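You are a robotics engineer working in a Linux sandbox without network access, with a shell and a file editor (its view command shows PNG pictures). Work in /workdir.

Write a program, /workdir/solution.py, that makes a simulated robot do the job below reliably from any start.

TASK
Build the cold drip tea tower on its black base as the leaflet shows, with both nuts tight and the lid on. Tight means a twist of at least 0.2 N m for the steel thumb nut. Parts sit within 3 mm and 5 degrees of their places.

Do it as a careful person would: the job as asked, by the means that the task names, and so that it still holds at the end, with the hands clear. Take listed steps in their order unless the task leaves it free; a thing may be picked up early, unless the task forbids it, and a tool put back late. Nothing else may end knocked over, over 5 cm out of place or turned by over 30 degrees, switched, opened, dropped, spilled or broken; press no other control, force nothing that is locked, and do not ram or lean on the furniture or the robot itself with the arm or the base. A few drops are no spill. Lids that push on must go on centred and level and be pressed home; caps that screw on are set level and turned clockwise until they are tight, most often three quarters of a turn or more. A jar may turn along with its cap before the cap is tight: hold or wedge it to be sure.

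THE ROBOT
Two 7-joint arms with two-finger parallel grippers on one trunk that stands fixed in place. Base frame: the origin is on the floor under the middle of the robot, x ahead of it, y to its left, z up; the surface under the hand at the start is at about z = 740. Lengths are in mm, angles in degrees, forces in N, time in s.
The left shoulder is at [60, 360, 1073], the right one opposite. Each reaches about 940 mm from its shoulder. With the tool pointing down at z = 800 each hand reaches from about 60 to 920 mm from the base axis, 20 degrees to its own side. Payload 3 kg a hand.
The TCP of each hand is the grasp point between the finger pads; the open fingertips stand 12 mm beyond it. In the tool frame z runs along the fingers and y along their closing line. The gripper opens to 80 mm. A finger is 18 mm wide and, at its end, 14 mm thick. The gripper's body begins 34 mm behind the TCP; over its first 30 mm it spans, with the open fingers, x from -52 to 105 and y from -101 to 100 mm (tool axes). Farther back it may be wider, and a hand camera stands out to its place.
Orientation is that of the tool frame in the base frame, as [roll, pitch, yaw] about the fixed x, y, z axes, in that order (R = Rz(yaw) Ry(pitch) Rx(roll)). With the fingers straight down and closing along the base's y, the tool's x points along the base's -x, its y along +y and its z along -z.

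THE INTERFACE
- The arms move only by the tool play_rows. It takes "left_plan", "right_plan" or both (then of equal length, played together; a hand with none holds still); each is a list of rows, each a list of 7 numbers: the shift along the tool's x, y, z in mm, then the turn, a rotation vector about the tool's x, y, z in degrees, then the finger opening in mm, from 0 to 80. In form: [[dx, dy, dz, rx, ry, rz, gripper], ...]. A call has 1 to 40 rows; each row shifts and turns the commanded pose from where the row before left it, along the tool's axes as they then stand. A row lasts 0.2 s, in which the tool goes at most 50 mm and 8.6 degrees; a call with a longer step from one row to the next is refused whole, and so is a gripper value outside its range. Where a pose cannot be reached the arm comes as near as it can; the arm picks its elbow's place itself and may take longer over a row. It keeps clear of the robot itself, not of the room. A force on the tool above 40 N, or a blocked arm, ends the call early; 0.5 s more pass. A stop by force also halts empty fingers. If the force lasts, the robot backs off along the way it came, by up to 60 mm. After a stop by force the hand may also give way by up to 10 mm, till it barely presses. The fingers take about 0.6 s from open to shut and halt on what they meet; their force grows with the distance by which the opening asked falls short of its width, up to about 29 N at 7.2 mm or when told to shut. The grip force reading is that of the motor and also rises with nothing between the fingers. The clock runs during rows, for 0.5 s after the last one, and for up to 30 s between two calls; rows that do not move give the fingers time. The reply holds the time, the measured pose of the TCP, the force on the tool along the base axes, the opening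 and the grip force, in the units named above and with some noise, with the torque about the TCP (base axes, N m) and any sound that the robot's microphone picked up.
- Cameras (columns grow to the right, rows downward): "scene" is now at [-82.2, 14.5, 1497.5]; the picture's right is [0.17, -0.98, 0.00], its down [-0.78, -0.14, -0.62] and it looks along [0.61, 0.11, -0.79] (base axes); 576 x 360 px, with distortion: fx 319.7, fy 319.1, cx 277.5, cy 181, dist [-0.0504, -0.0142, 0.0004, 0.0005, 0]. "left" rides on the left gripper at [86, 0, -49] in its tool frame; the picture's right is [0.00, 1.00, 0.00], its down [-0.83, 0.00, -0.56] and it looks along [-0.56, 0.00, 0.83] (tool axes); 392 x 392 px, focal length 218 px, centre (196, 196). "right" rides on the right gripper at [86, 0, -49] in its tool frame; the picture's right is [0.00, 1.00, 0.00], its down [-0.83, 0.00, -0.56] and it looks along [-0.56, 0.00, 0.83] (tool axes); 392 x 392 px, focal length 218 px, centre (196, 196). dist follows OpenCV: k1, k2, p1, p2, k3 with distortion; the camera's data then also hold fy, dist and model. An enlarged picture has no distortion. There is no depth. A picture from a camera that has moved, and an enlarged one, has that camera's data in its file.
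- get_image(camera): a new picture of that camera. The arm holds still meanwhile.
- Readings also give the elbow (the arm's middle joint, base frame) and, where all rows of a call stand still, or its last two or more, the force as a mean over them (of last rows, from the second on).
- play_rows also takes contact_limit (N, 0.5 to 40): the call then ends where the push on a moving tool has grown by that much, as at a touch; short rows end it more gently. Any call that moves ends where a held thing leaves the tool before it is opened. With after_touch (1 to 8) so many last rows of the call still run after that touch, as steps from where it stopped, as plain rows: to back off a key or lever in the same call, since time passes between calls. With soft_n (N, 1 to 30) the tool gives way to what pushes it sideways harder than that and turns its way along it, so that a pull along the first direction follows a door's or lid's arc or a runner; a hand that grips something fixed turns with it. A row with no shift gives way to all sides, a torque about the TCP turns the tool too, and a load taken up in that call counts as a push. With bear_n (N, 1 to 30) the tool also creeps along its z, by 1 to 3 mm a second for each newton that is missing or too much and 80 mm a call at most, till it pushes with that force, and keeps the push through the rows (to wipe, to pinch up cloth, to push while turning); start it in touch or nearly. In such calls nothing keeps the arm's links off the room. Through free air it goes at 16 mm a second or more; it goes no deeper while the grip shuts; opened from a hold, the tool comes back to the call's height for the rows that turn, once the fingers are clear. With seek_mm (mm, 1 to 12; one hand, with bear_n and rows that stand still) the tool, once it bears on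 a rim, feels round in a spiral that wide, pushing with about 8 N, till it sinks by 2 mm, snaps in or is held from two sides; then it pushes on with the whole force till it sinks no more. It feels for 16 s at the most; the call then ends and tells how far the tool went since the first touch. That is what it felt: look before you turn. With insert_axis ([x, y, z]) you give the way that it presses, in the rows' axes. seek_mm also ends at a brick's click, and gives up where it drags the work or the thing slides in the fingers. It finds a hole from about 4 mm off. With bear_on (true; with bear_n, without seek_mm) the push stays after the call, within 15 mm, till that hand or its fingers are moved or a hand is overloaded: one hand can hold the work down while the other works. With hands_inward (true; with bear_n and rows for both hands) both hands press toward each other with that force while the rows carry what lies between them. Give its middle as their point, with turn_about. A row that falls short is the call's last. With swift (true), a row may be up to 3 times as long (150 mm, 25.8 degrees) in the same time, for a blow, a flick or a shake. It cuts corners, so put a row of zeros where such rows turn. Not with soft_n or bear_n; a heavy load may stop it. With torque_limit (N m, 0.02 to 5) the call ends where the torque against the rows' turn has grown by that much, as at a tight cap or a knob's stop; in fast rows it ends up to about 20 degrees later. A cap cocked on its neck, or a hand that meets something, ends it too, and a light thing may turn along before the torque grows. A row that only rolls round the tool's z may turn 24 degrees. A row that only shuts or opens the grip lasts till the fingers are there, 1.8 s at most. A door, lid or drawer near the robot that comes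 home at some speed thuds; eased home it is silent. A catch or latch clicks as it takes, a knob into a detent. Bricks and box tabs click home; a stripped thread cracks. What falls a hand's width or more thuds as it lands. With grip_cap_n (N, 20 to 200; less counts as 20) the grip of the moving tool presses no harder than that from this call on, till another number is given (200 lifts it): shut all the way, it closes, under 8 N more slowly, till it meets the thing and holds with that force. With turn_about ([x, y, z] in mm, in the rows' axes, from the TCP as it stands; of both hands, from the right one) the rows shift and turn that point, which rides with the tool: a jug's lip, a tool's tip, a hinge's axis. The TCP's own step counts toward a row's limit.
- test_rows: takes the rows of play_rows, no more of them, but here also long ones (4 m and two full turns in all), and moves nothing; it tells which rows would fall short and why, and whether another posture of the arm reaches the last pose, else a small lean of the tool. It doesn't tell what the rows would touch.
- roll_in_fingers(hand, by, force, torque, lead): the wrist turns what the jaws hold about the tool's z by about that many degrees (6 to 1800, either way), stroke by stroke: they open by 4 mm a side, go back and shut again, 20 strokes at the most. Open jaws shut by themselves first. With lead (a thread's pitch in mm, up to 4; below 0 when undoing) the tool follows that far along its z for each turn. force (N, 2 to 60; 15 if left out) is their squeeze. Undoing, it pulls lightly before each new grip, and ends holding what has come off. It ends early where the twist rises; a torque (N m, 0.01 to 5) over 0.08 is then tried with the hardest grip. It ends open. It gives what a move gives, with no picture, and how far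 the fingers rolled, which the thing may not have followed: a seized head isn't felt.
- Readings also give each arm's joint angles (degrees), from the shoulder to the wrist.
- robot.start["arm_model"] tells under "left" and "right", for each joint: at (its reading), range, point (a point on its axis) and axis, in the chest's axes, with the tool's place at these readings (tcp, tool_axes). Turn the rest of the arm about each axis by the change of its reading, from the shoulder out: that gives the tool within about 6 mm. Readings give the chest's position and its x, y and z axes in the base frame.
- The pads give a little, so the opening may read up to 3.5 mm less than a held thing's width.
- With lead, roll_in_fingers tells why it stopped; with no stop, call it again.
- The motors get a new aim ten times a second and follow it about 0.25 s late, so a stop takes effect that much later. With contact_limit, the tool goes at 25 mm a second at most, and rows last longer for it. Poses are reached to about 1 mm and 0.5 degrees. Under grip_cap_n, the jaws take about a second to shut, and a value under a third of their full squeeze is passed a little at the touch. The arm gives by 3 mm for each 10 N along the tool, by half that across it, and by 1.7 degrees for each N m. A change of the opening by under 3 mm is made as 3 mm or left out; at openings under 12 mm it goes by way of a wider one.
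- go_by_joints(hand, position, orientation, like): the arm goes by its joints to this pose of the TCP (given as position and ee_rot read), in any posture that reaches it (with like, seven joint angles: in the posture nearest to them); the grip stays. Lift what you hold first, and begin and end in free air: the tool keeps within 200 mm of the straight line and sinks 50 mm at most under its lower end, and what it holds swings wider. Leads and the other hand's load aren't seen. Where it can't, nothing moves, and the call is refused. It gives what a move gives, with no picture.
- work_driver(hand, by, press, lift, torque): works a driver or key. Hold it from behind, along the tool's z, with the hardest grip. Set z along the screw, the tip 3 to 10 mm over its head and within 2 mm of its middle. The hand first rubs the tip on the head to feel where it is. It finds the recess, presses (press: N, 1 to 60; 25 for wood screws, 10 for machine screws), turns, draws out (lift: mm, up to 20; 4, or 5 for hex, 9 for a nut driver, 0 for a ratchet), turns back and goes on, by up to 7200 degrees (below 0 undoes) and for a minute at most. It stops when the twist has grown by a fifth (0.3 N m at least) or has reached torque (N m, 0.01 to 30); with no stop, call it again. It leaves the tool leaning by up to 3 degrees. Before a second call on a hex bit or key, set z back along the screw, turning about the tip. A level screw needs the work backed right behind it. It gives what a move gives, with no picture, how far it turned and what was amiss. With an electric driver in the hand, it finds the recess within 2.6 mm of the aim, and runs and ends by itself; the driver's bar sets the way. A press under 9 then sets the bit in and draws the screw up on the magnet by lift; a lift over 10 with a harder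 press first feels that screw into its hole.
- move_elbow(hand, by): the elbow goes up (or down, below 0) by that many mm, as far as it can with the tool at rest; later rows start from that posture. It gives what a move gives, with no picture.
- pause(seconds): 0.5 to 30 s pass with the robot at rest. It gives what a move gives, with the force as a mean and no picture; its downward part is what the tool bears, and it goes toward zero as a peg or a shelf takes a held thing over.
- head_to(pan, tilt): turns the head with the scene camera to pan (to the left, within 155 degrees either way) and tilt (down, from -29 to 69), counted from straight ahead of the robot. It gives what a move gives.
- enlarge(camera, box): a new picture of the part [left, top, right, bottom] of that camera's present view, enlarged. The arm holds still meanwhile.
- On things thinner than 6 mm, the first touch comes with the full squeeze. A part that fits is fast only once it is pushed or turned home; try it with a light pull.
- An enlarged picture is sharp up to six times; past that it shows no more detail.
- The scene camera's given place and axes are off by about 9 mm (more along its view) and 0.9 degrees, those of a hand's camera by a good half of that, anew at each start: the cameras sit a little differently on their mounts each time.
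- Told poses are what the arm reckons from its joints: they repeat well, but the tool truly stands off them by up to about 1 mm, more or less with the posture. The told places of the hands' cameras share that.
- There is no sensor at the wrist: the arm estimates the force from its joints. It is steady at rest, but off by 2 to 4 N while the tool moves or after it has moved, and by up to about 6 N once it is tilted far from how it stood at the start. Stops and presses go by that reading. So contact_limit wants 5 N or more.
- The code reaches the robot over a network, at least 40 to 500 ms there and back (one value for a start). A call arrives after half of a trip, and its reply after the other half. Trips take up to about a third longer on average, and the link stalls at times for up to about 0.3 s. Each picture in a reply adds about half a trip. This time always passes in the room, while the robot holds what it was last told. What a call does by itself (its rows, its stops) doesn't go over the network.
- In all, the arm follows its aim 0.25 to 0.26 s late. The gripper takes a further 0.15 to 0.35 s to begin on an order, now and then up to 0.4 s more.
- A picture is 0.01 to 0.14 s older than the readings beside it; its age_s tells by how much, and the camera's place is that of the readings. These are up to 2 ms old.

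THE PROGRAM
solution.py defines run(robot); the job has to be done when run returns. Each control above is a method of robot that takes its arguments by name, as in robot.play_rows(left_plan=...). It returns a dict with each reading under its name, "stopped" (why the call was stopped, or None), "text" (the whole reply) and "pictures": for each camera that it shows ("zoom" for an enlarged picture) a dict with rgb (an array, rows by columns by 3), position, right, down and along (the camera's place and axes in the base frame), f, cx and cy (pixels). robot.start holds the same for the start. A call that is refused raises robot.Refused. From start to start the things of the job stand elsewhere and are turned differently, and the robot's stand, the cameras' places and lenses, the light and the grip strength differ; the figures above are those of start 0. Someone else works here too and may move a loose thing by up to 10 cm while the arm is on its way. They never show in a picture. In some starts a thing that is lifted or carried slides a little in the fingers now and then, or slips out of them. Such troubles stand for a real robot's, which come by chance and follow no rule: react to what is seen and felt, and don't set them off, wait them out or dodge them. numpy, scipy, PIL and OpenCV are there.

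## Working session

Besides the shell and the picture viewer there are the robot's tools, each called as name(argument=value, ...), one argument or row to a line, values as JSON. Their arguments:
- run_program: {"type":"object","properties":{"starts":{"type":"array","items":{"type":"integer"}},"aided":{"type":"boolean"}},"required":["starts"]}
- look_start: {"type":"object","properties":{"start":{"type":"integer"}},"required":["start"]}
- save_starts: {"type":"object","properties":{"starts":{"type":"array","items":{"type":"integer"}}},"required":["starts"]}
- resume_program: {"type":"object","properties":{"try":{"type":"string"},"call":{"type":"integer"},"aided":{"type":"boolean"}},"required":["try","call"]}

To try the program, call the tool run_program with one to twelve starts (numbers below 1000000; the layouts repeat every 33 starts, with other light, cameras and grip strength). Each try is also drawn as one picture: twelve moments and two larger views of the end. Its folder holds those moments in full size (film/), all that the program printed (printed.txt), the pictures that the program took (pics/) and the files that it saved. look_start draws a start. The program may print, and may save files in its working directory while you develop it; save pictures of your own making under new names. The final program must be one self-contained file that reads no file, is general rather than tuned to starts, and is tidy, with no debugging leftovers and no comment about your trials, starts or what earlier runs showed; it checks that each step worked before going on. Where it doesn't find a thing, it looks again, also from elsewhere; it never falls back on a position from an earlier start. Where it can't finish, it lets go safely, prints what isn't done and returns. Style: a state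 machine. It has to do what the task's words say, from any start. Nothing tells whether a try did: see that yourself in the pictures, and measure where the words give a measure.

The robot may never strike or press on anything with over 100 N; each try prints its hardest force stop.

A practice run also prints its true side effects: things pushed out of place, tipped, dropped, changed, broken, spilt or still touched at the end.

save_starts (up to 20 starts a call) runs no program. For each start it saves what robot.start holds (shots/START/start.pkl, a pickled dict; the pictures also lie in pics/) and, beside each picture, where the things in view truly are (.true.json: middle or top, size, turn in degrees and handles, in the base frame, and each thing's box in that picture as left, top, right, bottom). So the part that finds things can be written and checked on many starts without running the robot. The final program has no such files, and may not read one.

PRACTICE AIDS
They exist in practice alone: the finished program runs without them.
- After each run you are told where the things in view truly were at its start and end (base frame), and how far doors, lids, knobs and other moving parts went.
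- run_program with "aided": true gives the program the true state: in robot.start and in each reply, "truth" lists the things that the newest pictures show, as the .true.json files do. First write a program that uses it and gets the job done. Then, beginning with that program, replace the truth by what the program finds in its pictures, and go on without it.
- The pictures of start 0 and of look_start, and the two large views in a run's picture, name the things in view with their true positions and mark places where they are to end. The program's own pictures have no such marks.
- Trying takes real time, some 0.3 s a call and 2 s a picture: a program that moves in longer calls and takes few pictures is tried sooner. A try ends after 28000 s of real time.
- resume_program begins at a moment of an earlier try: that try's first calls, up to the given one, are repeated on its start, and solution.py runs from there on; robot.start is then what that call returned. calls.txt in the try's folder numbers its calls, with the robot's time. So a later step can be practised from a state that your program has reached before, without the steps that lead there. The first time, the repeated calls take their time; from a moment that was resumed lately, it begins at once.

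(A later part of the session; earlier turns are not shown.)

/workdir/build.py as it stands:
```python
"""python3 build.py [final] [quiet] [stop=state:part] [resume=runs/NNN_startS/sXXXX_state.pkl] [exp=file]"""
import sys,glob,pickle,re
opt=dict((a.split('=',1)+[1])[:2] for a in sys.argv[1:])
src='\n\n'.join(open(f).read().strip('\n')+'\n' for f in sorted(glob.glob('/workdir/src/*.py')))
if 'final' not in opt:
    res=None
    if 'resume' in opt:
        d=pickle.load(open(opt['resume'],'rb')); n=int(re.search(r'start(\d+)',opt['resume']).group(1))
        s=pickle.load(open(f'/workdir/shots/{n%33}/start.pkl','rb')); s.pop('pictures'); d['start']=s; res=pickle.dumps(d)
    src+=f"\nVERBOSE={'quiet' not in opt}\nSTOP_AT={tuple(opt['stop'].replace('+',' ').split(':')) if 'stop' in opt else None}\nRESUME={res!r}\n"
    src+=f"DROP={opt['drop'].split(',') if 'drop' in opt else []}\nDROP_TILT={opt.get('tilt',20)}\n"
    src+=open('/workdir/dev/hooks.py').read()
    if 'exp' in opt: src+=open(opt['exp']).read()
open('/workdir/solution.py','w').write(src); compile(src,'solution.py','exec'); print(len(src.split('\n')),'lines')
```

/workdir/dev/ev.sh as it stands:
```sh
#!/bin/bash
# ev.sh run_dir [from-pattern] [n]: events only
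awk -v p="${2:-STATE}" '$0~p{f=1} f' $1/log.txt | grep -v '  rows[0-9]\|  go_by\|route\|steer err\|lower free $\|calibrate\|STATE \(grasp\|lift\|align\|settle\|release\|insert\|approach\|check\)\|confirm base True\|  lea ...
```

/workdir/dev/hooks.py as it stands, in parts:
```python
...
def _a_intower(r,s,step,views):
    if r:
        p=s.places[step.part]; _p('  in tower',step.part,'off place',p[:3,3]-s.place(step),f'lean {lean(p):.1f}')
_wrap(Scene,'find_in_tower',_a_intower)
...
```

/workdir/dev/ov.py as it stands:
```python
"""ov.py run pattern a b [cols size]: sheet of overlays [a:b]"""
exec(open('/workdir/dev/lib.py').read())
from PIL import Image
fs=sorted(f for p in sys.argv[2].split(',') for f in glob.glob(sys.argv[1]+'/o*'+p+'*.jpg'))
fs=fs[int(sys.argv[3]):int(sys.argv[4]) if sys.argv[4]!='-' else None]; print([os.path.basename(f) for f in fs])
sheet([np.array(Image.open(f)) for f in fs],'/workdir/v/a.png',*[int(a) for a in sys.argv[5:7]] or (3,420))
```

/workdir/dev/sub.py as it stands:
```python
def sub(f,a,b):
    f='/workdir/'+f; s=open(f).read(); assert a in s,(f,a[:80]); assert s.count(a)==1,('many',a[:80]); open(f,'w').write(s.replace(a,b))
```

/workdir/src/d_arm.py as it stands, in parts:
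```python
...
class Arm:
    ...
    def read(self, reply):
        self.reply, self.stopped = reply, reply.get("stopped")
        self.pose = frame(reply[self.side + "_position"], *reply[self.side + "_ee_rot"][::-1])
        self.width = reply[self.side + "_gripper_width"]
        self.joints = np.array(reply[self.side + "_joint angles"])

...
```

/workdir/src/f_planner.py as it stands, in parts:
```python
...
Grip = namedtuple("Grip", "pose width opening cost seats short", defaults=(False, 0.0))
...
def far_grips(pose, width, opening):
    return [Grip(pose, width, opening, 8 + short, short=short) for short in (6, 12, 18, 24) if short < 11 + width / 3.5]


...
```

```bash
cd /workdir && head -34 runs/019_start46/log.txt | cut -c1-230; python3 dev/ov.py runs/019_start46 flask 0 3 3 420
```

```text
[   0.0 c0] STATE choose flask cpu 0 pics 0
[   0.0 c0]   choose flask left RELAY w 56 tilt 47 gap 39 ease 1 [890.7   16.99 786.01] part lean 0
[   0.0 c0] STATE approach flask cpu 3 pics 0
[ 117.4 c1]     rows1 l [857.6, 86.6, 886.2] [-180.0, 22.1, 144.0] F [1.6, -1.2, -2.1] M [0.04, 0.13, 0.04] w 75.8 j [17, 59, 2, 61, 8, 40, -24]  
[ 117.4 c1]   route right 3 top 1220
[ 118.5 c2]     go_by_joints r [343.8, -528.1, 1220.7] [179.9, -0.2, 179.9] F [1.9, 0.4, 1.2] M [0.14, 0.26, 0.45] w 79.9 j [-31, -41, 0, 134, 0, 87, -31]  
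[ 119.4 c3]     go_by_joints r [339.5, -524.9, 1219.9] [180.0, -0.2, 179.9] F [1.1, 0.4, 3.0] M [0.15, -0.01, 0.54] w 79.9 j [-31, -42, 0, 135, 0, 87, -30]  
[ 119.4 c3]   route left 4 top 886
[ 121.6 c4]     go_by_joints l [760.2, 120.2, 886.4] [179.9, 22.2, 144.0] F [0.3, -0.9, -1.5] M [0.08, -0.02, 0.05] w 75.8 j [18, 38, 1, 98, 15, 23, -30]  
[ 123.7 c5]     go_by_joints l [752.5, 99.2, 886.4] [-179.8, -12.5, 59.9] F [0.2, -0.1, -0.6] M [-0.19, 0.05, -0.15] w 75.8 j [22, 46, 1, 78, -16, 56, -88]  
[ 126.5 c6]     go_by_joints l [743.6, 77.6, 886.8] [179.7, -47.0, -24.0] F [3.5, -2.1, -0.9] M [-0.09, 0.11, 0.16] w 75.8 j [22, 41, -2, 110, -13, -18, -169]  
[ 128.8 c7]     go_by_joints l [890.5, 16.9, 885.9] [-179.7, -46.9, -24.3] F [1.7, 0.1, -0.6] M [-0.24, 0.07, 0.11] w 75.8 j [22, 68, 2, 56, 1, 9, -184]  
[ 128.8 c8]   accept confirm flask True q [0.99] col 0.33 [910.58   8.13 740.49] yaw 0.00 lean 0.01 moved [-2.05  0.9   0.48] | truth-est [-0.58  0.87 -0.49] yaw -129.0 tilt 0
[ 128.8 c9]   accept confirm green glass True q [0.71] col 0.91 [ 894.04 -104.65  739.46] yaw -0.00 lean 0.00 moved [-2.95  4.65  0.13] | truth-est [-0.04  1.65  0.39] yaw 104.0 tilt 0
[ 128.8 c9] STATE grasp flask cpu 3 pics 2
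[ 130.2 c10]     rows2 l [888.7, 18.2, 886.8] [-179.7, -46.9, -24.3] F [1.0, -0.7, -1.6] M [-0.09, -0.04, 0.24] w 75.8 j [21, 68, 2, 58, 1, 8, -184]  
[ 133.5 c11]     rows14 l [888.9, 18.0, 821.7] [-179.7, -46.9, -24.3] F [2.6, -0.7, -0.7] M [0.01, 0.18, 0.05] w 75.8 j [21, 78, 2, 48, -1, 7, -183]  
[ 133.5 c11]   lower free 
[ 133.5 c12]   accept confirm flask True q [0.97] col 0.23 [910.58   8.62 740.63] yaw -0.00 lean 0.01 moved [-0.    0.49  0.14] | truth-est [-0.58  0.37 -0.63] yaw -129.0 tilt 0
[ 133.5 c12]   steer err [-0.24  0.39 -0.07] [-0.23 -0.01  0.08]
[ 137.3 c13]     rows15 l [888.9, 17.3, 785.4] [-179.7, -46.9, -24.3] F [2.2, -0.6, -1.7] M [-0.02, 0.12, 0.03] w 75.8 j [21, 88, 3, 36, -1, 10, -183]  
[ 137.3 c13]   lower free 
[ 137.3 c14]   accept confirm flask True q [0.99] col 0.17 [910.59   8.78 740.91] yaw 0.00 lean 0.02 moved [0.01 0.16 0.28] | truth-est [-0.59  0.21 -0.91] yaw -129.0 tilt 0
[ 138.5 c15]     rows2 l [889.0, 18.9, 787.2] [-179.7, -47.0, -24.3] F [1.5, -0.6, -1.3] M [-0.05, 0.02, 0.04] w 75.8 j [21, 86, 3, 38, -1, 9, -183]  
[ 138.5 c15]   steer err [-0.33 -0.36 -0.29] [-0.19  0.09  0.08]
[ 139.7 c16]     rows1 l [889.0, 18.9, 787.2] [-179.7, -47.0, -24.3] F [1.5, -0.6, -1.4] M [-0.04, 0.01, 0.05] w 55.9 j [21, 86, 3, 38, -1, 9, -183]  
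[ 140.9 c17]     rows1 l [889.0, 18.9, 787.2] [-179.7, -46.9, -24.3] F [1.2, -1.0, -1.1] M [0.01, 0.03, 0.1] w 44.0 j [21, 86, 3, 38, -1, 9, -183]  
[ 140.9 c17] PRINT grasp, flask: the fingers did not shut on the part
[ 140.9 c17] STATE recover flask cpu 3 pics 4
[ 141.7 c18]     rows1 l [889.0, 18.9, 787.1] [-179.7, -46.9, -24.3] F [1.2, -1.0, -1.1] M [0.0, 0.03, 0.09] w 44.0 j [21, 86, 3, 38, -1, 9, -183]  
[ 142.9 c19]     rows1 l [889.0, 18.9, 787.2] [-179.7, -47.0, -24.2] F [1.2, -1.0, -1.1] M [0.01, 0.03, 0.09] w 62.2 j [21, 86, 3, 38, -1, 9, -183]  
[ 145.1 c20]     rows8 l [888.5, 18.8, 855.7] [-179.7, -47.0, -24.3] F [1.3, -1.6, -3.6] M [-0.03, -0.12, 0.01] w 62.2 j [20, 72, 3, 54, -3, 7, -181]  
[ 145.1 c20] STATE survey flask cpu 3 pics 4
[ 145.1 c20]   route left 5 top 1220
['o001_confirm_flask.jpg', 'o003_confirm_flask.jpg', 'o004_confirm_flask.jpg']
```

View /workdir/v/a.png

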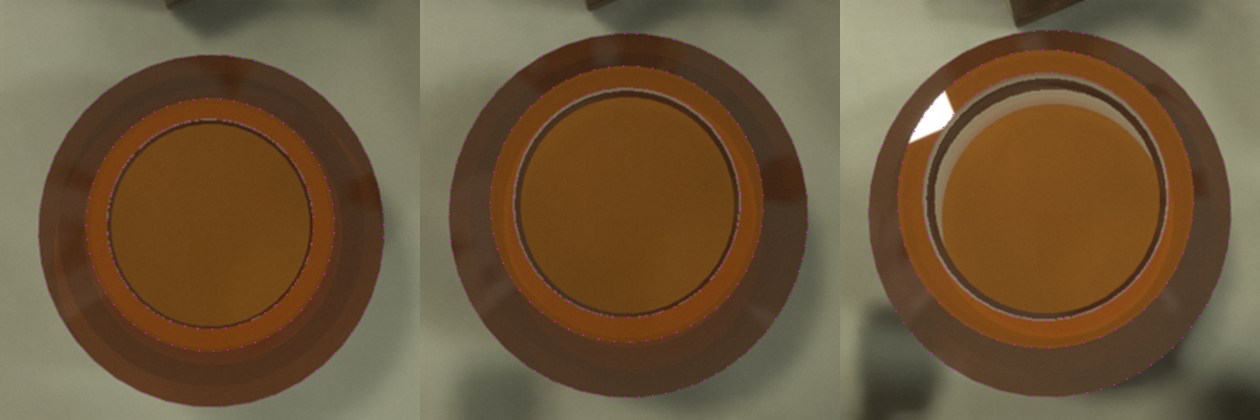

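```bash
cd /workdir && cat > /tmp/p4.py <<'EOF'
exec(open('/workdir/dev/sub.py').read())
P='src/f_planner.py'
sub(P,'''    return [Grip(pose, width, opening, 8 + short, short=short) for short in (6, 12, 18, 24) if short < 11 + width / 3.5]
''','''    return [Grip(pose, width, opening, 8 + short, short=short) for short in (6, 12, 17, 21)
            if short < 11 + width / 5]
''')
EOF
python3 /tmp/p4.py && python3 build.py && for r in 42 43 44 45; do grep -h "in tower\|FEEL\|STATE tighten\|PRINT" runs/017_start$r/log.txt | cut -c1-130 | sed 's/  */ /g' | tr '\n' ';' | sed 's/\[ *[0-9.]* c[0-9]*\]//g; s/in tower//g; s/off place//g; s/cpu [0-9]* pics [0-9]*//g'; echo; echo; done
```

```text
2354 lines
  flask  [ 0.2 -0.17 0.15] lean 0.0;  dark shelf  [-0.61 0.36 -0.31] lean 0.0;  green glass  [ 0.03 -0.05 0.4 ] lean 0.0;  sieve  [ 0.28 -0.8 0.23] lean 0.0;  pale shelf  [-0.06 -0.32 -0.32] lean 0.0; STATE tighten first nut ;  first nut  [0.25 0.34 0.65] lean 0.0; STATE tighten second nut ;  second nut  [0.63 0.51 0.56] lean 0.0;  blue glass  [-0.35 -0.22 0.16] lean 0.0; PRINT lift, lid: the part has left the fingers;  lid  [ 0.82 -0.42 -0.07] lean 0.0; PRINT The tower is built.;

  flask  [ 0.02 -0.39 0.03] lean 0.0;  dark shelf  [-0.1 0.39 -0.46] lean 0.0;  green glass  [-0.13 0.35 -0.26] lean 0.0;  sieve  [ 0.53 -0.24 0.39] lean 0.0;  pale shelf  [-0.06 0.42 -0.53] lean 0.0; STATE tighten first nut ;  first nut  [ 0.59 -0.46 0.42] lean 0.0; STATE tighten second nut ;  second nut  [-0. 0.64 0.02] lean 0.0;  blue glass  [-0.66 -0.25 0.3 ] lean 0.0;  lid  [ 0.68 0.34 -0. ] lean 0.0; PRINT The tower is built.;

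  flask  [0.24 0.37 0.38] lean 0.0; PRINT lift, dark shelf: the part has left the fingers; PRINT insert, dark shelf: the part has left the fingers;  dark shelf  [-0.45 0.25 -0.27] lean 0.0;  dark shelf  [-0.34 0.21 -0.28] lean 0.0;  green glass  [0.59 0.68 0.26] lean 0.0;  sieve  [ 0.18 -0.3 0.11] lean 0.0; PRINT lift, pale shelf: the part has left the fingers; PRINT lift, pale shelf: the part has left the fingers; FEEL_IN foot 195.1 (entry 224.0 seat 196.0) off [0.09 1.61] lean 1.0 yaw 0.0 stopped in row 2 (left hand): it sank;  pale shelf  [ 0.63 0.54 -0.29] lean 0.0; STATE tighten first nut ;  first nut  [0.24 0.42 0.5 ] lean 0.0; STATE tighten second nut ;  second nut  [-0.26 -0.29 0.56] lean 0.0; PRINT lift, blue glass: the part has left the fingers;  blue glass  [-0.2 0.44 -0.05] lean 0.0; PRINT lift, lid: the part has left the fingers;  lid  [-0.01 0.23 0. ] lean 0.0; PRINT The tower is built.;

  flask  [ 0.26 -0.37 0.17] lean 0.0;  dark shelf  [-0.23 -0.86 -0.35] lean 0.0;  green glass  [ 0.33 -0.53 -0.2 ] lean 0.0;  sieve  [0.13 0.21 0.36] lean 0.0;  pale shelf  [ 0.7 -0.26 -0.46] lean 0.0; STATE tighten first nut ;  first nut  [ 0.3 -0.23 0.37] lean 0.0; STATE tighten second nut ;  second nut  [ 0.41 -0.54 0.2 ] lean 0.0;  blue glass  [ 0.49 -0.58 -0.04] lean 0.0;  lid  [ 0.34 0.27 -0.08] lean 0.0; PRINT The tower is built.;
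```

run_program(
  starts=[47,48,49,50,51,52,53,54,55,56,57,58],
  aided=true,
)

```text
start 47: the program ran to its end; ended at 1194 s after 508 calls; force stops 0; side effects: none; picture: runs/020_start47/film.png
truly, at the start (base frame, mm): tea tower base middle [471.0, 47.0, 852.0], turned -15.0 degrees; amber tea flask middle [824.0, -122.0, 773.0], turned -158.0 degrees; green leaf glass middle [865.0, 44.0, 778.0], turned 46.0 degrees; blue water glass middle [637.0, 226.0, 786.0], turned 35.0 degrees; dark lower shelf middle [662.0, 82.0, 747.0], turned 90.0 degrees; pale upper shelf middle [742.0, 82.0, 747.0], turned -91.0 degrees; leaf sieve middle [294.0, 7.0, 769.0], turned -129.0 degrees; wooden tower lid middle [295.0, 289.0, 756.0], turned 96.0 degrees; steel thumb nut middle [651.0, -59.0, 748.0], turned -141.0 degrees; steel thumb nut middle [448.0, 165.0, 748.0], turned -11.0 degrees; tea tower leaflet middle [647.0, 397.0, 873.0], turned -2.0 degrees
truly, at the end (base frame, mm): tea tower base middle [471.0, 47.0, 852.0], turned -15.0 degrees; amber tea flask middle [471.0, 47.0, 797.0], turned 25.0 degrees; green leaf glass middle [471.0, 47.0, 874.0], turned 102.0 degrees; blue water glass middle [471.0, 47.0, 974.0], turned 158.0 degrees; dark lower shelf middle [471.0, 47.0, 851.0], turned -15.0 degrees; pale upper shelf middle [470.0, 48.0, 943.0], turned 165.0 degrees; wooden tower lid middle [470.0, 48.0, 1028.0], turned 54.0 degrees; steel thumb nut middle [409.0, 64.0, 958.0], turned 111.0 degrees
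The tower is built.
calls 508 pics 119 t 1194 cpu 50

start 48: the program ran to its end; ended at 1156 s after 477 calls; force stops 0; side effects: none; picture: runs/020_start48/film.png
truly, at the start (base frame, mm): tea tower base middle [481.0, -99.0, 852.0], turned 2.0 degrees; amber tea flask middle [754.0, -192.0, 773.0], turned 160.0 degrees; green leaf glass middle [822.0, -85.0, 778.0], turned 87.0 degrees; blue water glass middle [350.0, -261.0, 786.0], turned 169.0 degrees; dark lower shelf middle [658.0, -95.0, 747.0], turned 82.0 degrees; pale upper shelf middle [720.0, -337.0, 747.0], turned -174.0 degrees; leaf sieve middle [500.0, 29.0, 769.0], turned 133.0 degrees; wooden tower lid middle [327.0, -43.0, 756.0], turned -48.0 degrees; steel thumb nut middle [517.0, -197.0, 748.0], turned 43.0 degrees; steel thumb nut middle [506.0, -320.0, 748.0], turned 87.0 degrees; tea tower leaflet middle [672.0, 185.0, 873.0], turned -3.0 degrees
truly, at the end (base frame, mm): tea tower base middle [481.0, -99.0, 852.0], turned 3.0 degrees; amber tea flask middle [481.0, -99.0, 797.0], turned 100.0 degrees; green leaf glass middle [481.0, -98.0, 874.0], turned -74.0 degrees; blue water glass middle [481.0, -99.0, 974.0], turned 172.0 degrees; dark lower shelf middle [482.0, -98.0, 851.0], turned 2.0 degrees; pale upper shelf middle [482.0, -98.0, 943.0], turned -178.0 degrees; wooden tower lid middle [482.0, -99.0, 1028.0], turned 93.0 degrees; steel thumb nut middle [417.0, -102.0, 958.0], turned -63.0 degrees; steel thumb nut middle [545.0, -96.0, 958.0], turned 44.0 degrees
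settle, dark shelf: the part does not go home
The tower is built.
calls 477 pics 119 t 1156 cpu 45

start 49: the program ran to its end; ended at 969 s after 372 calls; force stops 0; side effects: none; picture: runs/020_start49/film.png
truly, at the start (base frame, mm): tea tower base middle [508.0, 85.0, 852.0], turned 1.0 degrees; amber tea flask middle [749.0, 19.0, 773.0], turned -79.0 degrees; green leaf glass middle [820.0, 141.0, 778.0], turned -180.0 degrees; blue water glass middle [348.0, 149.0, 786.0], turned 132.0 degrees; dark lower shelf middle [496.0, -132.0, 747.0], turned -94.0 degrees; pale upper shelf middle [812.0, -154.0, 747.0], turned -164.0 degrees; leaf sieve middle [450.0, 186.0, 769.0], turned 95.0 degrees; wooden tower lid middle [235.0, 12.0, 756.0], turned 151.0 degrees; steel thumb nut middle [617.0, -187.0, 748.0], turned 18.0 degrees; steel thumb nut middle [402.0, 253.0, 748.0], turned -69.0 degrees; tea tower leaflet middle [725.0, 383.0, 873.0], turned -9.0 degrees
truly, at the end (base frame, mm): tea tower base middle [508.0, 85.0, 852.0], turned 1.0 degrees; amber tea flask middle [508.0, 85.0, 797.0], turned -31.0 degrees; green leaf glass middle [507.0, 85.0, 874.0], turned -125.0 degrees; blue water glass middle [508.0, 86.0, 974.0], turned 126.0 degrees; dark lower shelf middle [507.0, 84.0, 851.0], turned -179.0 degrees; pale upper shelf middle [508.0, 85.0, 943.0], turned 0.0 degrees; leaf sieve middle [507.0, 85.0, 892.0], turned 162.0 degrees; wooden tower lid middle [509.0, 85.0, 1028.0], turned -143.0 degrees; steel thumb nut middle [572.0, 86.0, 958.0], turned 156.0 degrees; steel thumb nut middle [444.0, 84.0, 958.0], turned -116.0 degrees
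The tower is built.
calls 372 pics 99 t 969 cpu 31

start 50: the program ran to its end; ended at 1095 s after 479 calls; force stops 0; side effects: none; picture: runs/020_start50/film.png
truly, at the start (base frame, mm): tea tower base middle [450.0, 6.0, 852.0], turned -165.0 degrees; amber tea flask middle [889.0, -251.0, 773.0], turned 49.0 degrees; green leaf glass middle [798.0, -62.0, 778.0], turned -34.0 degrees; blue water glass middle [378.0, -162.0, 786.0], turned -177.0 degrees; dark lower shelf middle [799.0, 77.0, 747.0], turned -171.0 degrees; pale upper shelf middle [716.0, -187.0, 747.0], turned 172.0 degrees; leaf sieve middle [291.0, -11.0, 769.0], turned -60.0 degrees; wooden tower lid middle [287.0, -170.0, 756.0], turned 95.0 degrees; steel thumb nut middle [306.0, 200.0, 748.0], turned 164.0 degrees; steel thumb nut middle [449.0, -117.0, 748.0], turned 178.0 degrees; tea tower leaflet middle [599.0, 310.0, 873.0], turned 0.0 degrees
truly, at the end (base frame, mm): tea tower base middle [449.0, 7.0, 852.0], turned -165.0 degrees; amber tea flask middle [450.0, 7.0, 797.0], turned 166.0 degrees; green leaf glass middle [450.0, 7.0, 874.0], turned 112.0 degrees; blue water glass middle [450.0, 7.0, 974.0], turned 66.0 degrees; dark lower shelf middle [450.0, 7.0, 851.0], turned 15.0 degrees; pale upper shelf middle [450.0, 7.0, 943.0], turned -164.0 degrees; wooden tower lid middle [450.0, 8.0, 1028.0], turned 87.0 degrees; steel thumb nut middle [388.0, -10.0, 958.0], turned 134.0 degrees
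lift, lid: the part has left the fingers
The tower is built.
calls 479 pics 121 t 1095 cpu 46

start 51: the program ran to its end; ended at 1717 s after 912 calls; force stops 0; side effects: none; picture: runs/020_start51/film.png
truly, at the start (base frame, mm): tea tower base middle [560.0, 62.0, 852.0], turned -4.0 degrees; amber tea flask middle [721.0, -143.0, 773.0], turned 46.0 degrees; green leaf glass middle [756.0, 90.0, 778.0], turned 21.0 degrees; blue water glass middle [393.0, -106.0, 786.0], turned -17.0 degrees; dark lower shelf middle [539.0, -148.0, 747.0], turned -161.0 degrees; pale upper shelf middle [854.0, -19.0, 747.0], turned -163.0 degrees; leaf sieve middle [750.0, 194.0, 769.0], turned -168.0 degrees; wooden tower lid middle [613.0, 223.0, 756.0], turned 112.0 degrees; steel thumb nut middle [386.0, 213.0, 748.0], turned -135.0 degrees; steel thumb nut middle [425.0, 133.0, 748.0], turned -101.0 degrees; tea tower leaflet middle [804.0, 388.0, 873.0], turned -4.0 degrees
truly, at the end (base frame, mm): tea tower base middle [560.0, 62.0, 852.0], turned -4.0 degrees; amber tea flask middle [560.0, 62.0, 797.0], turned 84.0 degrees; green leaf glass middle [559.0, 63.0, 874.0], turned -85.0 degrees; blue water glass middle [393.0, -106.0, 786.0], turned -17.0 degrees; dark lower shelf middle [560.0, 63.0, 851.0], turned 177.0 degrees; pale upper shelf middle [854.0, -19.0, 747.0], turned -163.0 degrees; leaf sieve middle [598.0, -103.0, 754.0], turned 142.0 degrees; wooden tower lid middle [613.0, 223.0, 756.0], turned 112.0 degrees; steel thumb nut middle [386.0, 213.0, 748.0], turned -135.0 degrees; steel thumb nut middle [425.0, 133.0, 748.0], turned -101.0 degrees
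lift, sieve: the part has left the fingers
look_around, sieve: the part is not where it was
survey, sieve: the sieve is not seen
look_around, sieve: the part is not where it was
survey, sieve: the sieve is not seen
look_around, sieve: the part is not where it was
survey, sieve: the sieve is not seen
look_around, sieve: the part is not where it was
survey, sieve: the sieve is not seen
look_around, sieve: the part is not where it was
Not done; these are not in the tower: sieve, pale shelf, first nut, second nut, blue glass, lid.
calls 912 pics 317 t 1717 cpu 496

start 52: the program ran to its end; ended at 1126 s after 414 calls; force stops 0; side effects: none; picture: runs/020_start52/film.png
truly, at the start (base frame, mm): tea tower base middle [484.0, -45.0, 852.0], turned 0.0 degrees; amber tea flask middle [506.0, 82.0, 773.0], turned 166.0 degrees; green leaf glass middle [782.0, 40.0, 778.0], turned -14.0 degrees; blue water glass middle [469.0, -203.0, 786.0], turned 151.0 degrees; dark lower shelf middle [632.0, -190.0, 747.0], turned -83.0 degrees; pale upper shelf middle [816.0, -178.0, 747.0], turned 112.0 degrees; leaf sieve middle [316.0, 172.0, 769.0], turned -42.0 degrees; wooden tower lid middle [315.0, 8.0, 756.0], turned -4.0 degrees; steel thumb nut middle [540.0, -224.0, 748.0], turned -87.0 degrees; steel thumb nut middle [327.0, -88.0, 748.0], turned 85.0 degrees; tea tower leaflet middle [679.0, 297.0, 873.0], turned 1.0 degrees
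truly, at the end (base frame, mm): tea tower base middle [484.0, -44.0, 852.0], turned 0.0 degrees; amber tea flask middle [484.0, -45.0, 797.0], turned -127.0 degrees; green leaf glass middle [483.0, -44.0, 874.0], turned -122.0 degrees; blue water glass middle [469.0, -203.0, 786.0], turned 151.0 degrees; dark lower shelf middle [484.0, -45.0, 851.0], turned -180.0 degrees; pale upper shelf middle [484.0, -45.0, 943.0], turned 180.0 degrees; leaf sieve middle [484.0, -45.0, 892.0], turned 3.0 degrees; wooden tower lid middle [315.0, 8.0, 756.0], turned -4.0 degrees; steel thumb nut middle [420.0, -44.0, 958.0], turned -146.0 degrees; steel thumb nut middle [548.0, -45.0, 958.0], turned 132.0 degrees; tea tower leaflet middle [679.0, 297.0, 873.0], turned 1.0 degrees
approach, second nut: the left arm has no free way
approach, blue glass: the left arm has no free way
survey, blue glass: the left arm has no free way
finish, blue glass: the left arm has no free way
Not done; these are not in the tower: blue glass, lid.
calls 414 pics 108 t 1126 cpu 39

start 53: the program ran to its end; ended at 1246 s after 577 calls; force stops 0; side effects: none; picture: runs/020_start53/film.png
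truly, at the start (base frame, mm): tea tower base middle [407.0, -220.0, 852.0], turned 110.0 degrees; amber tea flask middle [750.0, 20.0, 773.0], turned -113.0 degrees; green leaf glass middle [920.0, -168.0, 778.0], turned -5.0 degrees; blue water glass middle [540.0, 18.0, 786.0], turned 66.0 degrees; dark lower shelf middle [631.0, -36.0, 747.0], turned -95.0 degrees; pale upper shelf middle [779.0, 144.0, 747.0], turned -5.0 degrees; leaf sieve middle [452.0, 82.0, 769.0], turned -86.0 degrees; wooden tower lid middle [635.0, -190.0, 756.0], turned -122.0 degrees; steel thumb nut middle [394.0, 104.0, 748.0], turned 123.0 degrees; steel thumb nut middle [568.0, 141.0, 748.0], turned -168.0 degrees; tea tower leaflet middle [630.0, 301.0, 873.0], turned 0.0 degrees
truly, at the end (base frame, mm): tea tower base middle [406.0, -219.0, 852.0], turned 111.0 degrees; amber tea flask middle [406.0, -219.0, 797.0], turned -146.0 degrees; green leaf glass middle [406.0, -219.0, 874.0], turned -21.0 degrees; blue water glass middle [407.0, -219.0, 974.0], turned -160.0 degrees; dark lower shelf middle [406.0, -219.0, 851.0], turned -69.0 degrees; pale upper shelf middle [407.0, -220.0, 943.0], turned -69.0 degrees; leaf sieve middle [405.0, -219.0, 892.0], turned -39.0 degrees; wooden tower lid middle [408.0, -219.0, 1028.0], turned 81.0 degrees; steel thumb nut middle [429.0, -279.0, 958.0], turned 2.0 degrees; steel thumb nut middle [384.0, -159.0, 958.0], turned 86.0 degrees
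lift, green glass: the part has left the fingers
The tower is built.
calls 577 pics 139 t 1246 cpu 73

start 54: the program ran to its end; ended at 696 s after 462 calls; force stops 0; side effects: none; picture: runs/020_start54/film.png
truly, at the start (base frame, mm): tea tower base middle [395.0, -22.0, 852.0], turned -92.0 degrees; amber tea flask middle [897.0, 182.0, 773.0], turned -78.0 degrees; green leaf glass middle [829.0, 90.0, 778.0], turned 103.0 degrees; blue water glass middle [344.0, 163.0, 786.0], turned -63.0 degrees; dark lower shelf middle [779.0, -141.0, 747.0], turned 174.0 degrees; pale upper shelf middle [741.0, 110.0, 747.0], turned 84.0 degrees; leaf sieve middle [537.0, 79.0, 769.0], turned 63.0 degrees; wooden tower lid middle [536.0, 205.0, 756.0], turned -24.0 degrees; steel thumb nut middle [337.0, 257.0, 748.0], turned 85.0 degrees; steel thumb nut middle [612.0, 156.0, 748.0], turned 24.0 degrees; tea tower leaflet middle [730.0, 382.0, 873.0], turned 3.0 degrees
truly, at the end (base frame, mm): tea tower base middle [395.0, -22.0, 852.0], turned -92.0 degrees; amber tea flask middle [979.0, 138.0, 773.0], turned -78.0 degrees; green leaf glass middle [829.0, 90.0, 778.0], turned 103.0 degrees; blue water glass middle [344.0, 163.0, 786.0], turned -63.0 degrees; dark lower shelf middle [779.0, -141.0, 747.0], turned 174.0 degrees; pale upper shelf middle [741.0, 110.0, 747.0], turned 84.0 degrees; leaf sieve middle [537.0, 79.0, 769.0], turned 63.0 degrees; wooden tower lid middle [536.0, 205.0, 756.0], turned -24.0 degrees; steel thumb nut middle [337.0, 257.0, 748.0], turned 85.0 degrees; steel thumb nut middle [612.0, 156.0, 748.0], turned 24.0 degrees
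choose, flask: neither hand can get at the part
Not done; these are not in the tower: flask, dark shelf, green glass, sieve, pale shelf, first nut, second nut, blue glass, lid.
calls 462 pics 171 t 696 cpu 135

start 55: the program ran to its end; ended at 1569 s after 624 calls; force stops 0; side effects: none; picture: runs/020_start55/film.png
truly, at the start (base frame, mm): tea tower base middle [496.0, 72.0, 852.0], turned -1.0 degrees; amber tea flask middle [803.0, 218.0, 773.0], turned -138.0 degrees; green leaf glass middle [889.0, 48.0, 778.0], turned -13.0 degrees; blue water glass middle [319.0, 203.0, 786.0], turned -175.0 degrees; dark lower shelf middle [686.0, 139.0, 747.0], turned -103.0 degrees; pale upper shelf middle [802.0, -17.0, 747.0], turned 98.0 degrees; leaf sieve middle [547.0, -66.0, 769.0], turned -136.0 degrees; wooden tower lid middle [563.0, 212.0, 756.0], turned 100.0 degrees; steel thumb nut middle [673.0, 11.0, 748.0], turned 167.0 degrees; steel thumb nut middle [299.0, 69.0, 748.0], turned -97.0 degrees; tea tower leaflet middle [707.0, 395.0, 873.0], turned -1.0 degrees
truly, at the end (base frame, mm): tea tower base middle [495.0, 73.0, 852.0], turned -1.0 degrees; amber tea flask middle [495.0, 73.0, 797.0], turned 124.0 degrees; green leaf glass middle [496.0, 73.0, 874.0], turned -125.0 degrees; blue water glass middle [495.0, 72.0, 974.0], turned -176.0 degrees; dark lower shelf middle [496.0, 73.0, 851.0], turned 179.0 degrees; pale upper shelf middle [496.0, 73.0, 943.0], turned -1.0 degrees; leaf sieve middle [496.0, 72.0, 892.0], turned -60.0 degrees; wooden tower lid middle [495.0, 73.0, 1028.0], turned -95.0 degrees; steel thumb nut middle [559.0, 71.0, 958.0], turned 124.0 degrees; steel thumb nut middle [431.0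, 74.0, 958.0], turned 62.0 degrees
lift, dark shelf: the part has left the fingers
set_down, green glass: the part met something over the table
The tower is built.
calls 624 pics 154 t 1569 cpu 86

start 56: the program ran to its end; ended at 1006 s after 418 calls; force stops 0; side effects: none; picture: runs/020_start56/film.png
truly, at the start (base frame, mm): tea tower base middle [492.0, 44.0, 852.0], turned 21.0 degrees; amber tea flask middle [752.0, 118.0, 773.0], turned 148.0 degrees; green leaf glass middle [876.0, 50.0, 778.0], turned -13.0 degrees; blue water glass middle [323.0, 175.0, 786.0], turned -51.0 degrees; dark lower shelf middle [656.0, 75.0, 747.0], turned 85.0 degrees; pale upper shelf middle [742.0, -126.0, 747.0], turned -167.0 degrees; leaf sieve middle [539.0, -147.0, 769.0], turned -115.0 degrees; wooden tower lid middle [444.0, -159.0, 756.0], turned -90.0 degrees; steel thumb nut middle [425.0, 181.0, 748.0], turned 46.0 degrees; steel thumb nut middle [261.0, 39.0, 748.0], turned -54.0 degrees; tea tower leaflet middle [599.0, 385.0, 873.0], turned 9.0 degrees
truly, at the end (base frame, mm): tea tower base middle [491.0, 44.0, 852.0], turned 22.0 degrees; amber tea flask middle [491.0, 44.0, 797.0], turned -58.0 degrees; green leaf glass middle [491.0, 44.0, 874.0], turned 9.0 degrees; blue water glass middle [490.0, 45.0, 974.0], turned -29.0 degrees; dark lower shelf middle [491.0, 44.0, 851.0], turned -158.0 degrees; pale upper shelf middle [490.0, 44.0, 943.0], turned 22.0 degrees; leaf sieve middle [491.0, 44.0, 892.0], turned 45.0 degrees; wooden tower lid middle [491.0, 45.0, 1028.0], turned -91.0 degrees; steel thumb nut middle [550.0, 68.0, 958.0], turned -4.0 degrees; steel thumb nut middle [431.0, 20.0, 958.0],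 turned 86.0 degrees
The tower is built.
calls 418 pics 107 t 1006 cpu 39

start 57: the program ran to its end; ended at 1060 s after 402 calls; force stops 0; side effects: none; picture: runs/020_start57/film.png
truly, at the start (base frame, mm): tea tower base middle [548.0, -133.0, 852.0], turned 15.0 degrees; amber tea flask middle [651.0, 13.0, 773.0], turned 34.0 degrees; green leaf glass middle [789.0, -153.0, 778.0], turned 104.0 degrees; blue water glass middle [275.0, -63.0, 786.0], turned -110.0 degrees; dark lower shelf middle [837.0, -61.0, 747.0], turned 2.0 degrees; pale upper shelf middle [642.0, -304.0, 747.0], turned 11.0 degrees; leaf sieve middle [401.0, 54.0, 769.0], turned -140.0 degrees; wooden tower lid middle [291.0, -264.0, 756.0], turned 65.0 degrees; steel thumb nut middle [311.0, -171.0, 748.0], turned -49.0 degrees; steel thumb nut middle [391.0, -95.0, 748.0], turned 109.0 degrees; tea tower leaflet middle [689.0, 188.0, 873.0], turned 3.0 degrees
truly, at the end (base frame, mm): tea tower base middle [548.0, -133.0, 852.0], turned 15.0 degrees; amber tea flask middle [548.0, -133.0, 797.0], turned 37.0 degrees; green leaf glass middle [547.0, -133.0, 874.0], turned -48.0 degrees; blue water glass middle [548.0, -133.0, 974.0], turned 1.0 degrees; dark lower shelf middle [548.0, -133.0, 851.0], turned 15.0 degrees; pale upper shelf middle [548.0, -133.0, 943.0], turned -165.0 degrees; wooden tower lid middle [547.0, -132.0, 1028.0], turned -136.0 degrees; steel thumb nut middle [486.0, -149.0, 958.0], turned 48.0 degrees; steel thumb nut middle [610.0, -117.0, 958.0], turned 6.0 degrees
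The tower is built.
calls 402 pics 105 t 1060 cpu 34

start 58: the program ran to its end; ended at 1110 s after 465 calls; force stops 0; side effects: none; picture: runs/020_start58/film.png
truly, at the start (base frame, mm): tea tower base middle [612.0, 127.0, 852.0], turned 4.0 degrees; amber tea flask middle [772.0, 167.0, 773.0], turned 37.0 degrees; green leaf glass middle [898.0, 244.0, 778.0], turned 0.0 degrees; blue water glass middle [401.0, 217.0, 786.0], turned -64.0 degrees; dark lower shelf middle [527.0, -87.0, 747.0], turned 6.0 degrees; pale upper shelf middle [857.0, -18.0, 747.0], turned 97.0 degrees; leaf sieve middle [367.0, 20.0, 769.0], turned 175.0 degrees; wooden tower lid middle [739.0, -35.0, 756.0], turned 157.0 degrees; steel thumb nut middle [593.0, 265.0, 748.0], turned 40.0 degrees; steel thumb nut middle [512.0, 239.0, 748.0], turned 146.0 degrees; tea tower leaflet middle [744.0, 443.0, 873.0], turned -8.0 degrees
truly, at the end (base frame, mm): tea tower base middle [612.0, 126.0, 852.0], turned 4.0 degrees; amber tea flask middle [612.0, 126.0, 797.0], turned -151.0 degrees; green leaf glass middle [611.0, 127.0, 874.0], turned 30.0 degrees; blue water glass middle [612.0, 125.0, 974.0], turned -96.0 degrees; dark lower shelf middle [611.0, 126.0, 851.0], turned 4.0 degrees; pale upper shelf middle [612.0, 126.0, 943.0], turned -176.0 degrees; wooden tower lid middle [612.0, 125.0, 1028.0], turned 59.0 degrees; steel thumb nut middle [676.0, 130.0, 958.0], turned 46.0 degrees; steel thumb nut middle [548.0, 122.0, 958.0], turned 128.0 degrees
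The tower is built.
calls 465 pics 114 t 1110 cpu 49
```

```bash
cd /workdir; grep -H "STATE look_around" runs/0{17,20}_*/log.txt | cut -c1-100 | grep -v start51; grep -H "accept find .* True" runs/0{11,14,16,17,20}_*/log.txt | grep "moved \[" | cut -c1-200 | head -20; W=200 dev/ev.sh runs/020_start54 "STATE choose" 10
```

```text
runs/017_start44/log.txt:[ 210.1 c112] STATE look_around dark shelf cpu 24 pics 34
runs/017_start45/log.txt:[ 363.1 c211] STATE look_around green glass cpu 34 pics 54
runs/017_start46/log.txt:[ 114.2 c77] STATE look_around flask cpu 25 pics 26
runs/020_start48/log.txt:[ 118.2 c80] STATE look_around flask cpu 20 pics 26
runs/020_start49/log.txt:[ 442.4 c242] STATE look_around first nut cpu 26 pics 66
runs/020_start52/log.txt:[ 119.6 c76] STATE look_around flask cpu 20 pics 26
runs/020_start53/log.txt:[ 114.5 c78] STATE look_around flask cpu 21 pics 25
runs/020_start54/log.txt:[ 123.1 c77] STATE look_around flask cpu 22 pics 26
runs/020_start55/log.txt:[ 444.8 c232] STATE look_around green glass cpu 42 pics 68
runs/020_start57/log.txt:[ 363.6 c200] STATE look_around sieve cpu 26 pics 56
runs/016_start35/log.txt:[ 185.1 c118]   accept find dark shelf True q [0.9  0.9  0.9  0.46] col 0.95 [ 548.81 -255.55  739.75] yaw 129.60 lean 0.00 moved [-42.92 -59.15  -0.23] | truth-est [ 0.19 -0.
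runs/016_start37/log.txt:[ 183.0 c114]   accept find flask True q [0.6  0.58 0.38 0.38] col 0.50 [783.94 -40.02 768.34] yaw -14.02 lean 90.00 moved [-26.74  -2.24 -37.67] | truth-est [ 2.48 -0.38 -0.3
runs/016_start40/log.txt:[ 890.1 c442]   accept find second nut True q [0.98 0.83 0.82 0.74] col 0.00 [519.98 232.49 752.61] yaw -167.68 lean 90.00 moved [-50.2   -6.7    0.03] | truth-est [35.19  3.8
runs/016_start40/log.txt:[ 934.3 c465]   accept find second nut True q [0.94 0.84 0.67 0.62] col 0.00 [517.45 244.15 752.61] yaw 6.22 lean 90.00 moved [-52.69   4.59   0.03] | truth-est [37.64 -7.33 -
runs/016_start40/log.txt:[ 976.7 c488]   accept find second nut True q [1.   0.69 0.68 0.65] col 0.00 [516.66 250.17 752.61] yaw -167.04 lean 90.00 moved [-52.9    8.33   0.04] | truth-est [ 38.53 -13
runs/016_start40/log.txt:[1021.6 c511]   accept find second nut True q [1.   1.   0.7  0.66] col 0.00 [519.11 237.47 752.61] yaw -173.06 lean 90.00 moved [-50.93  -1.71   0.03] | truth-est [36.02 -0.8
runs/016_start40/log.txt:[1110.8 c556]   accept find second nut True q [0.63 0.51 0.47 0.39] col 0.00 [535.85 218.95 752.59] yaw -114.92 lean 90.00 moved [ 17.78 152.95  -0.01] | truth-est [  -2.98 -1
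runs/017_start41/log.txt:[ 125.9 c79]   accept find first nut True q [0.53] col 0.89 [580.13  11.96 740.04] yaw 20.11 lean 0.00 moved [2.14 2.28 1.39] | truth-est [-1.13 -1.96 -0.04] yaw 169.0 tilt 0
[ 85.4 c66] STATE choose flask
[ 85.4 c66] choose flask left RELAY w 56 tilt 30 gap 23 ease 19 [898.74 181.51 785.16] part lean 0
[ 115.5 c72] accept confirm flask True q [0.94] col 0.27 [896.39 181.93 739.97] yaw 0.00 lean 0.01 moved [-2.34 0.42 0.82] | truth-est [0.6 0.07 0.03] yaw -78.0 tilt 0
[ 121.0 c76] accept confirm flask False q [0.21] col 0.00 [908.77 180.73 740.05] yaw 0.00 lean 0.01 moved [12.38 -1.21 0.08] | truth-est [ 70.23 -42.73 -0.05] yaw -78.0 tilt 0
[ 123.1 c77] STATE look_around flask
[ 123.1 c78] accept find flask True q [0.71] col 0.40 [978.55 137.86 739.64] yaw -0.00 lean 0.00 moved | truth-est [0.45 0.14 0.36] yaw -78.0 tilt 0
[ 123.1 c78] STATE choose flask
[ 123.1 c78] PRINT choose, flask: neither hand can get at the part
[ 123.1 c78] STATE recover flask
[ 127.7 c81] STATE survey flaskgrep: runs/011_*/log.txt: No such file or directory
```

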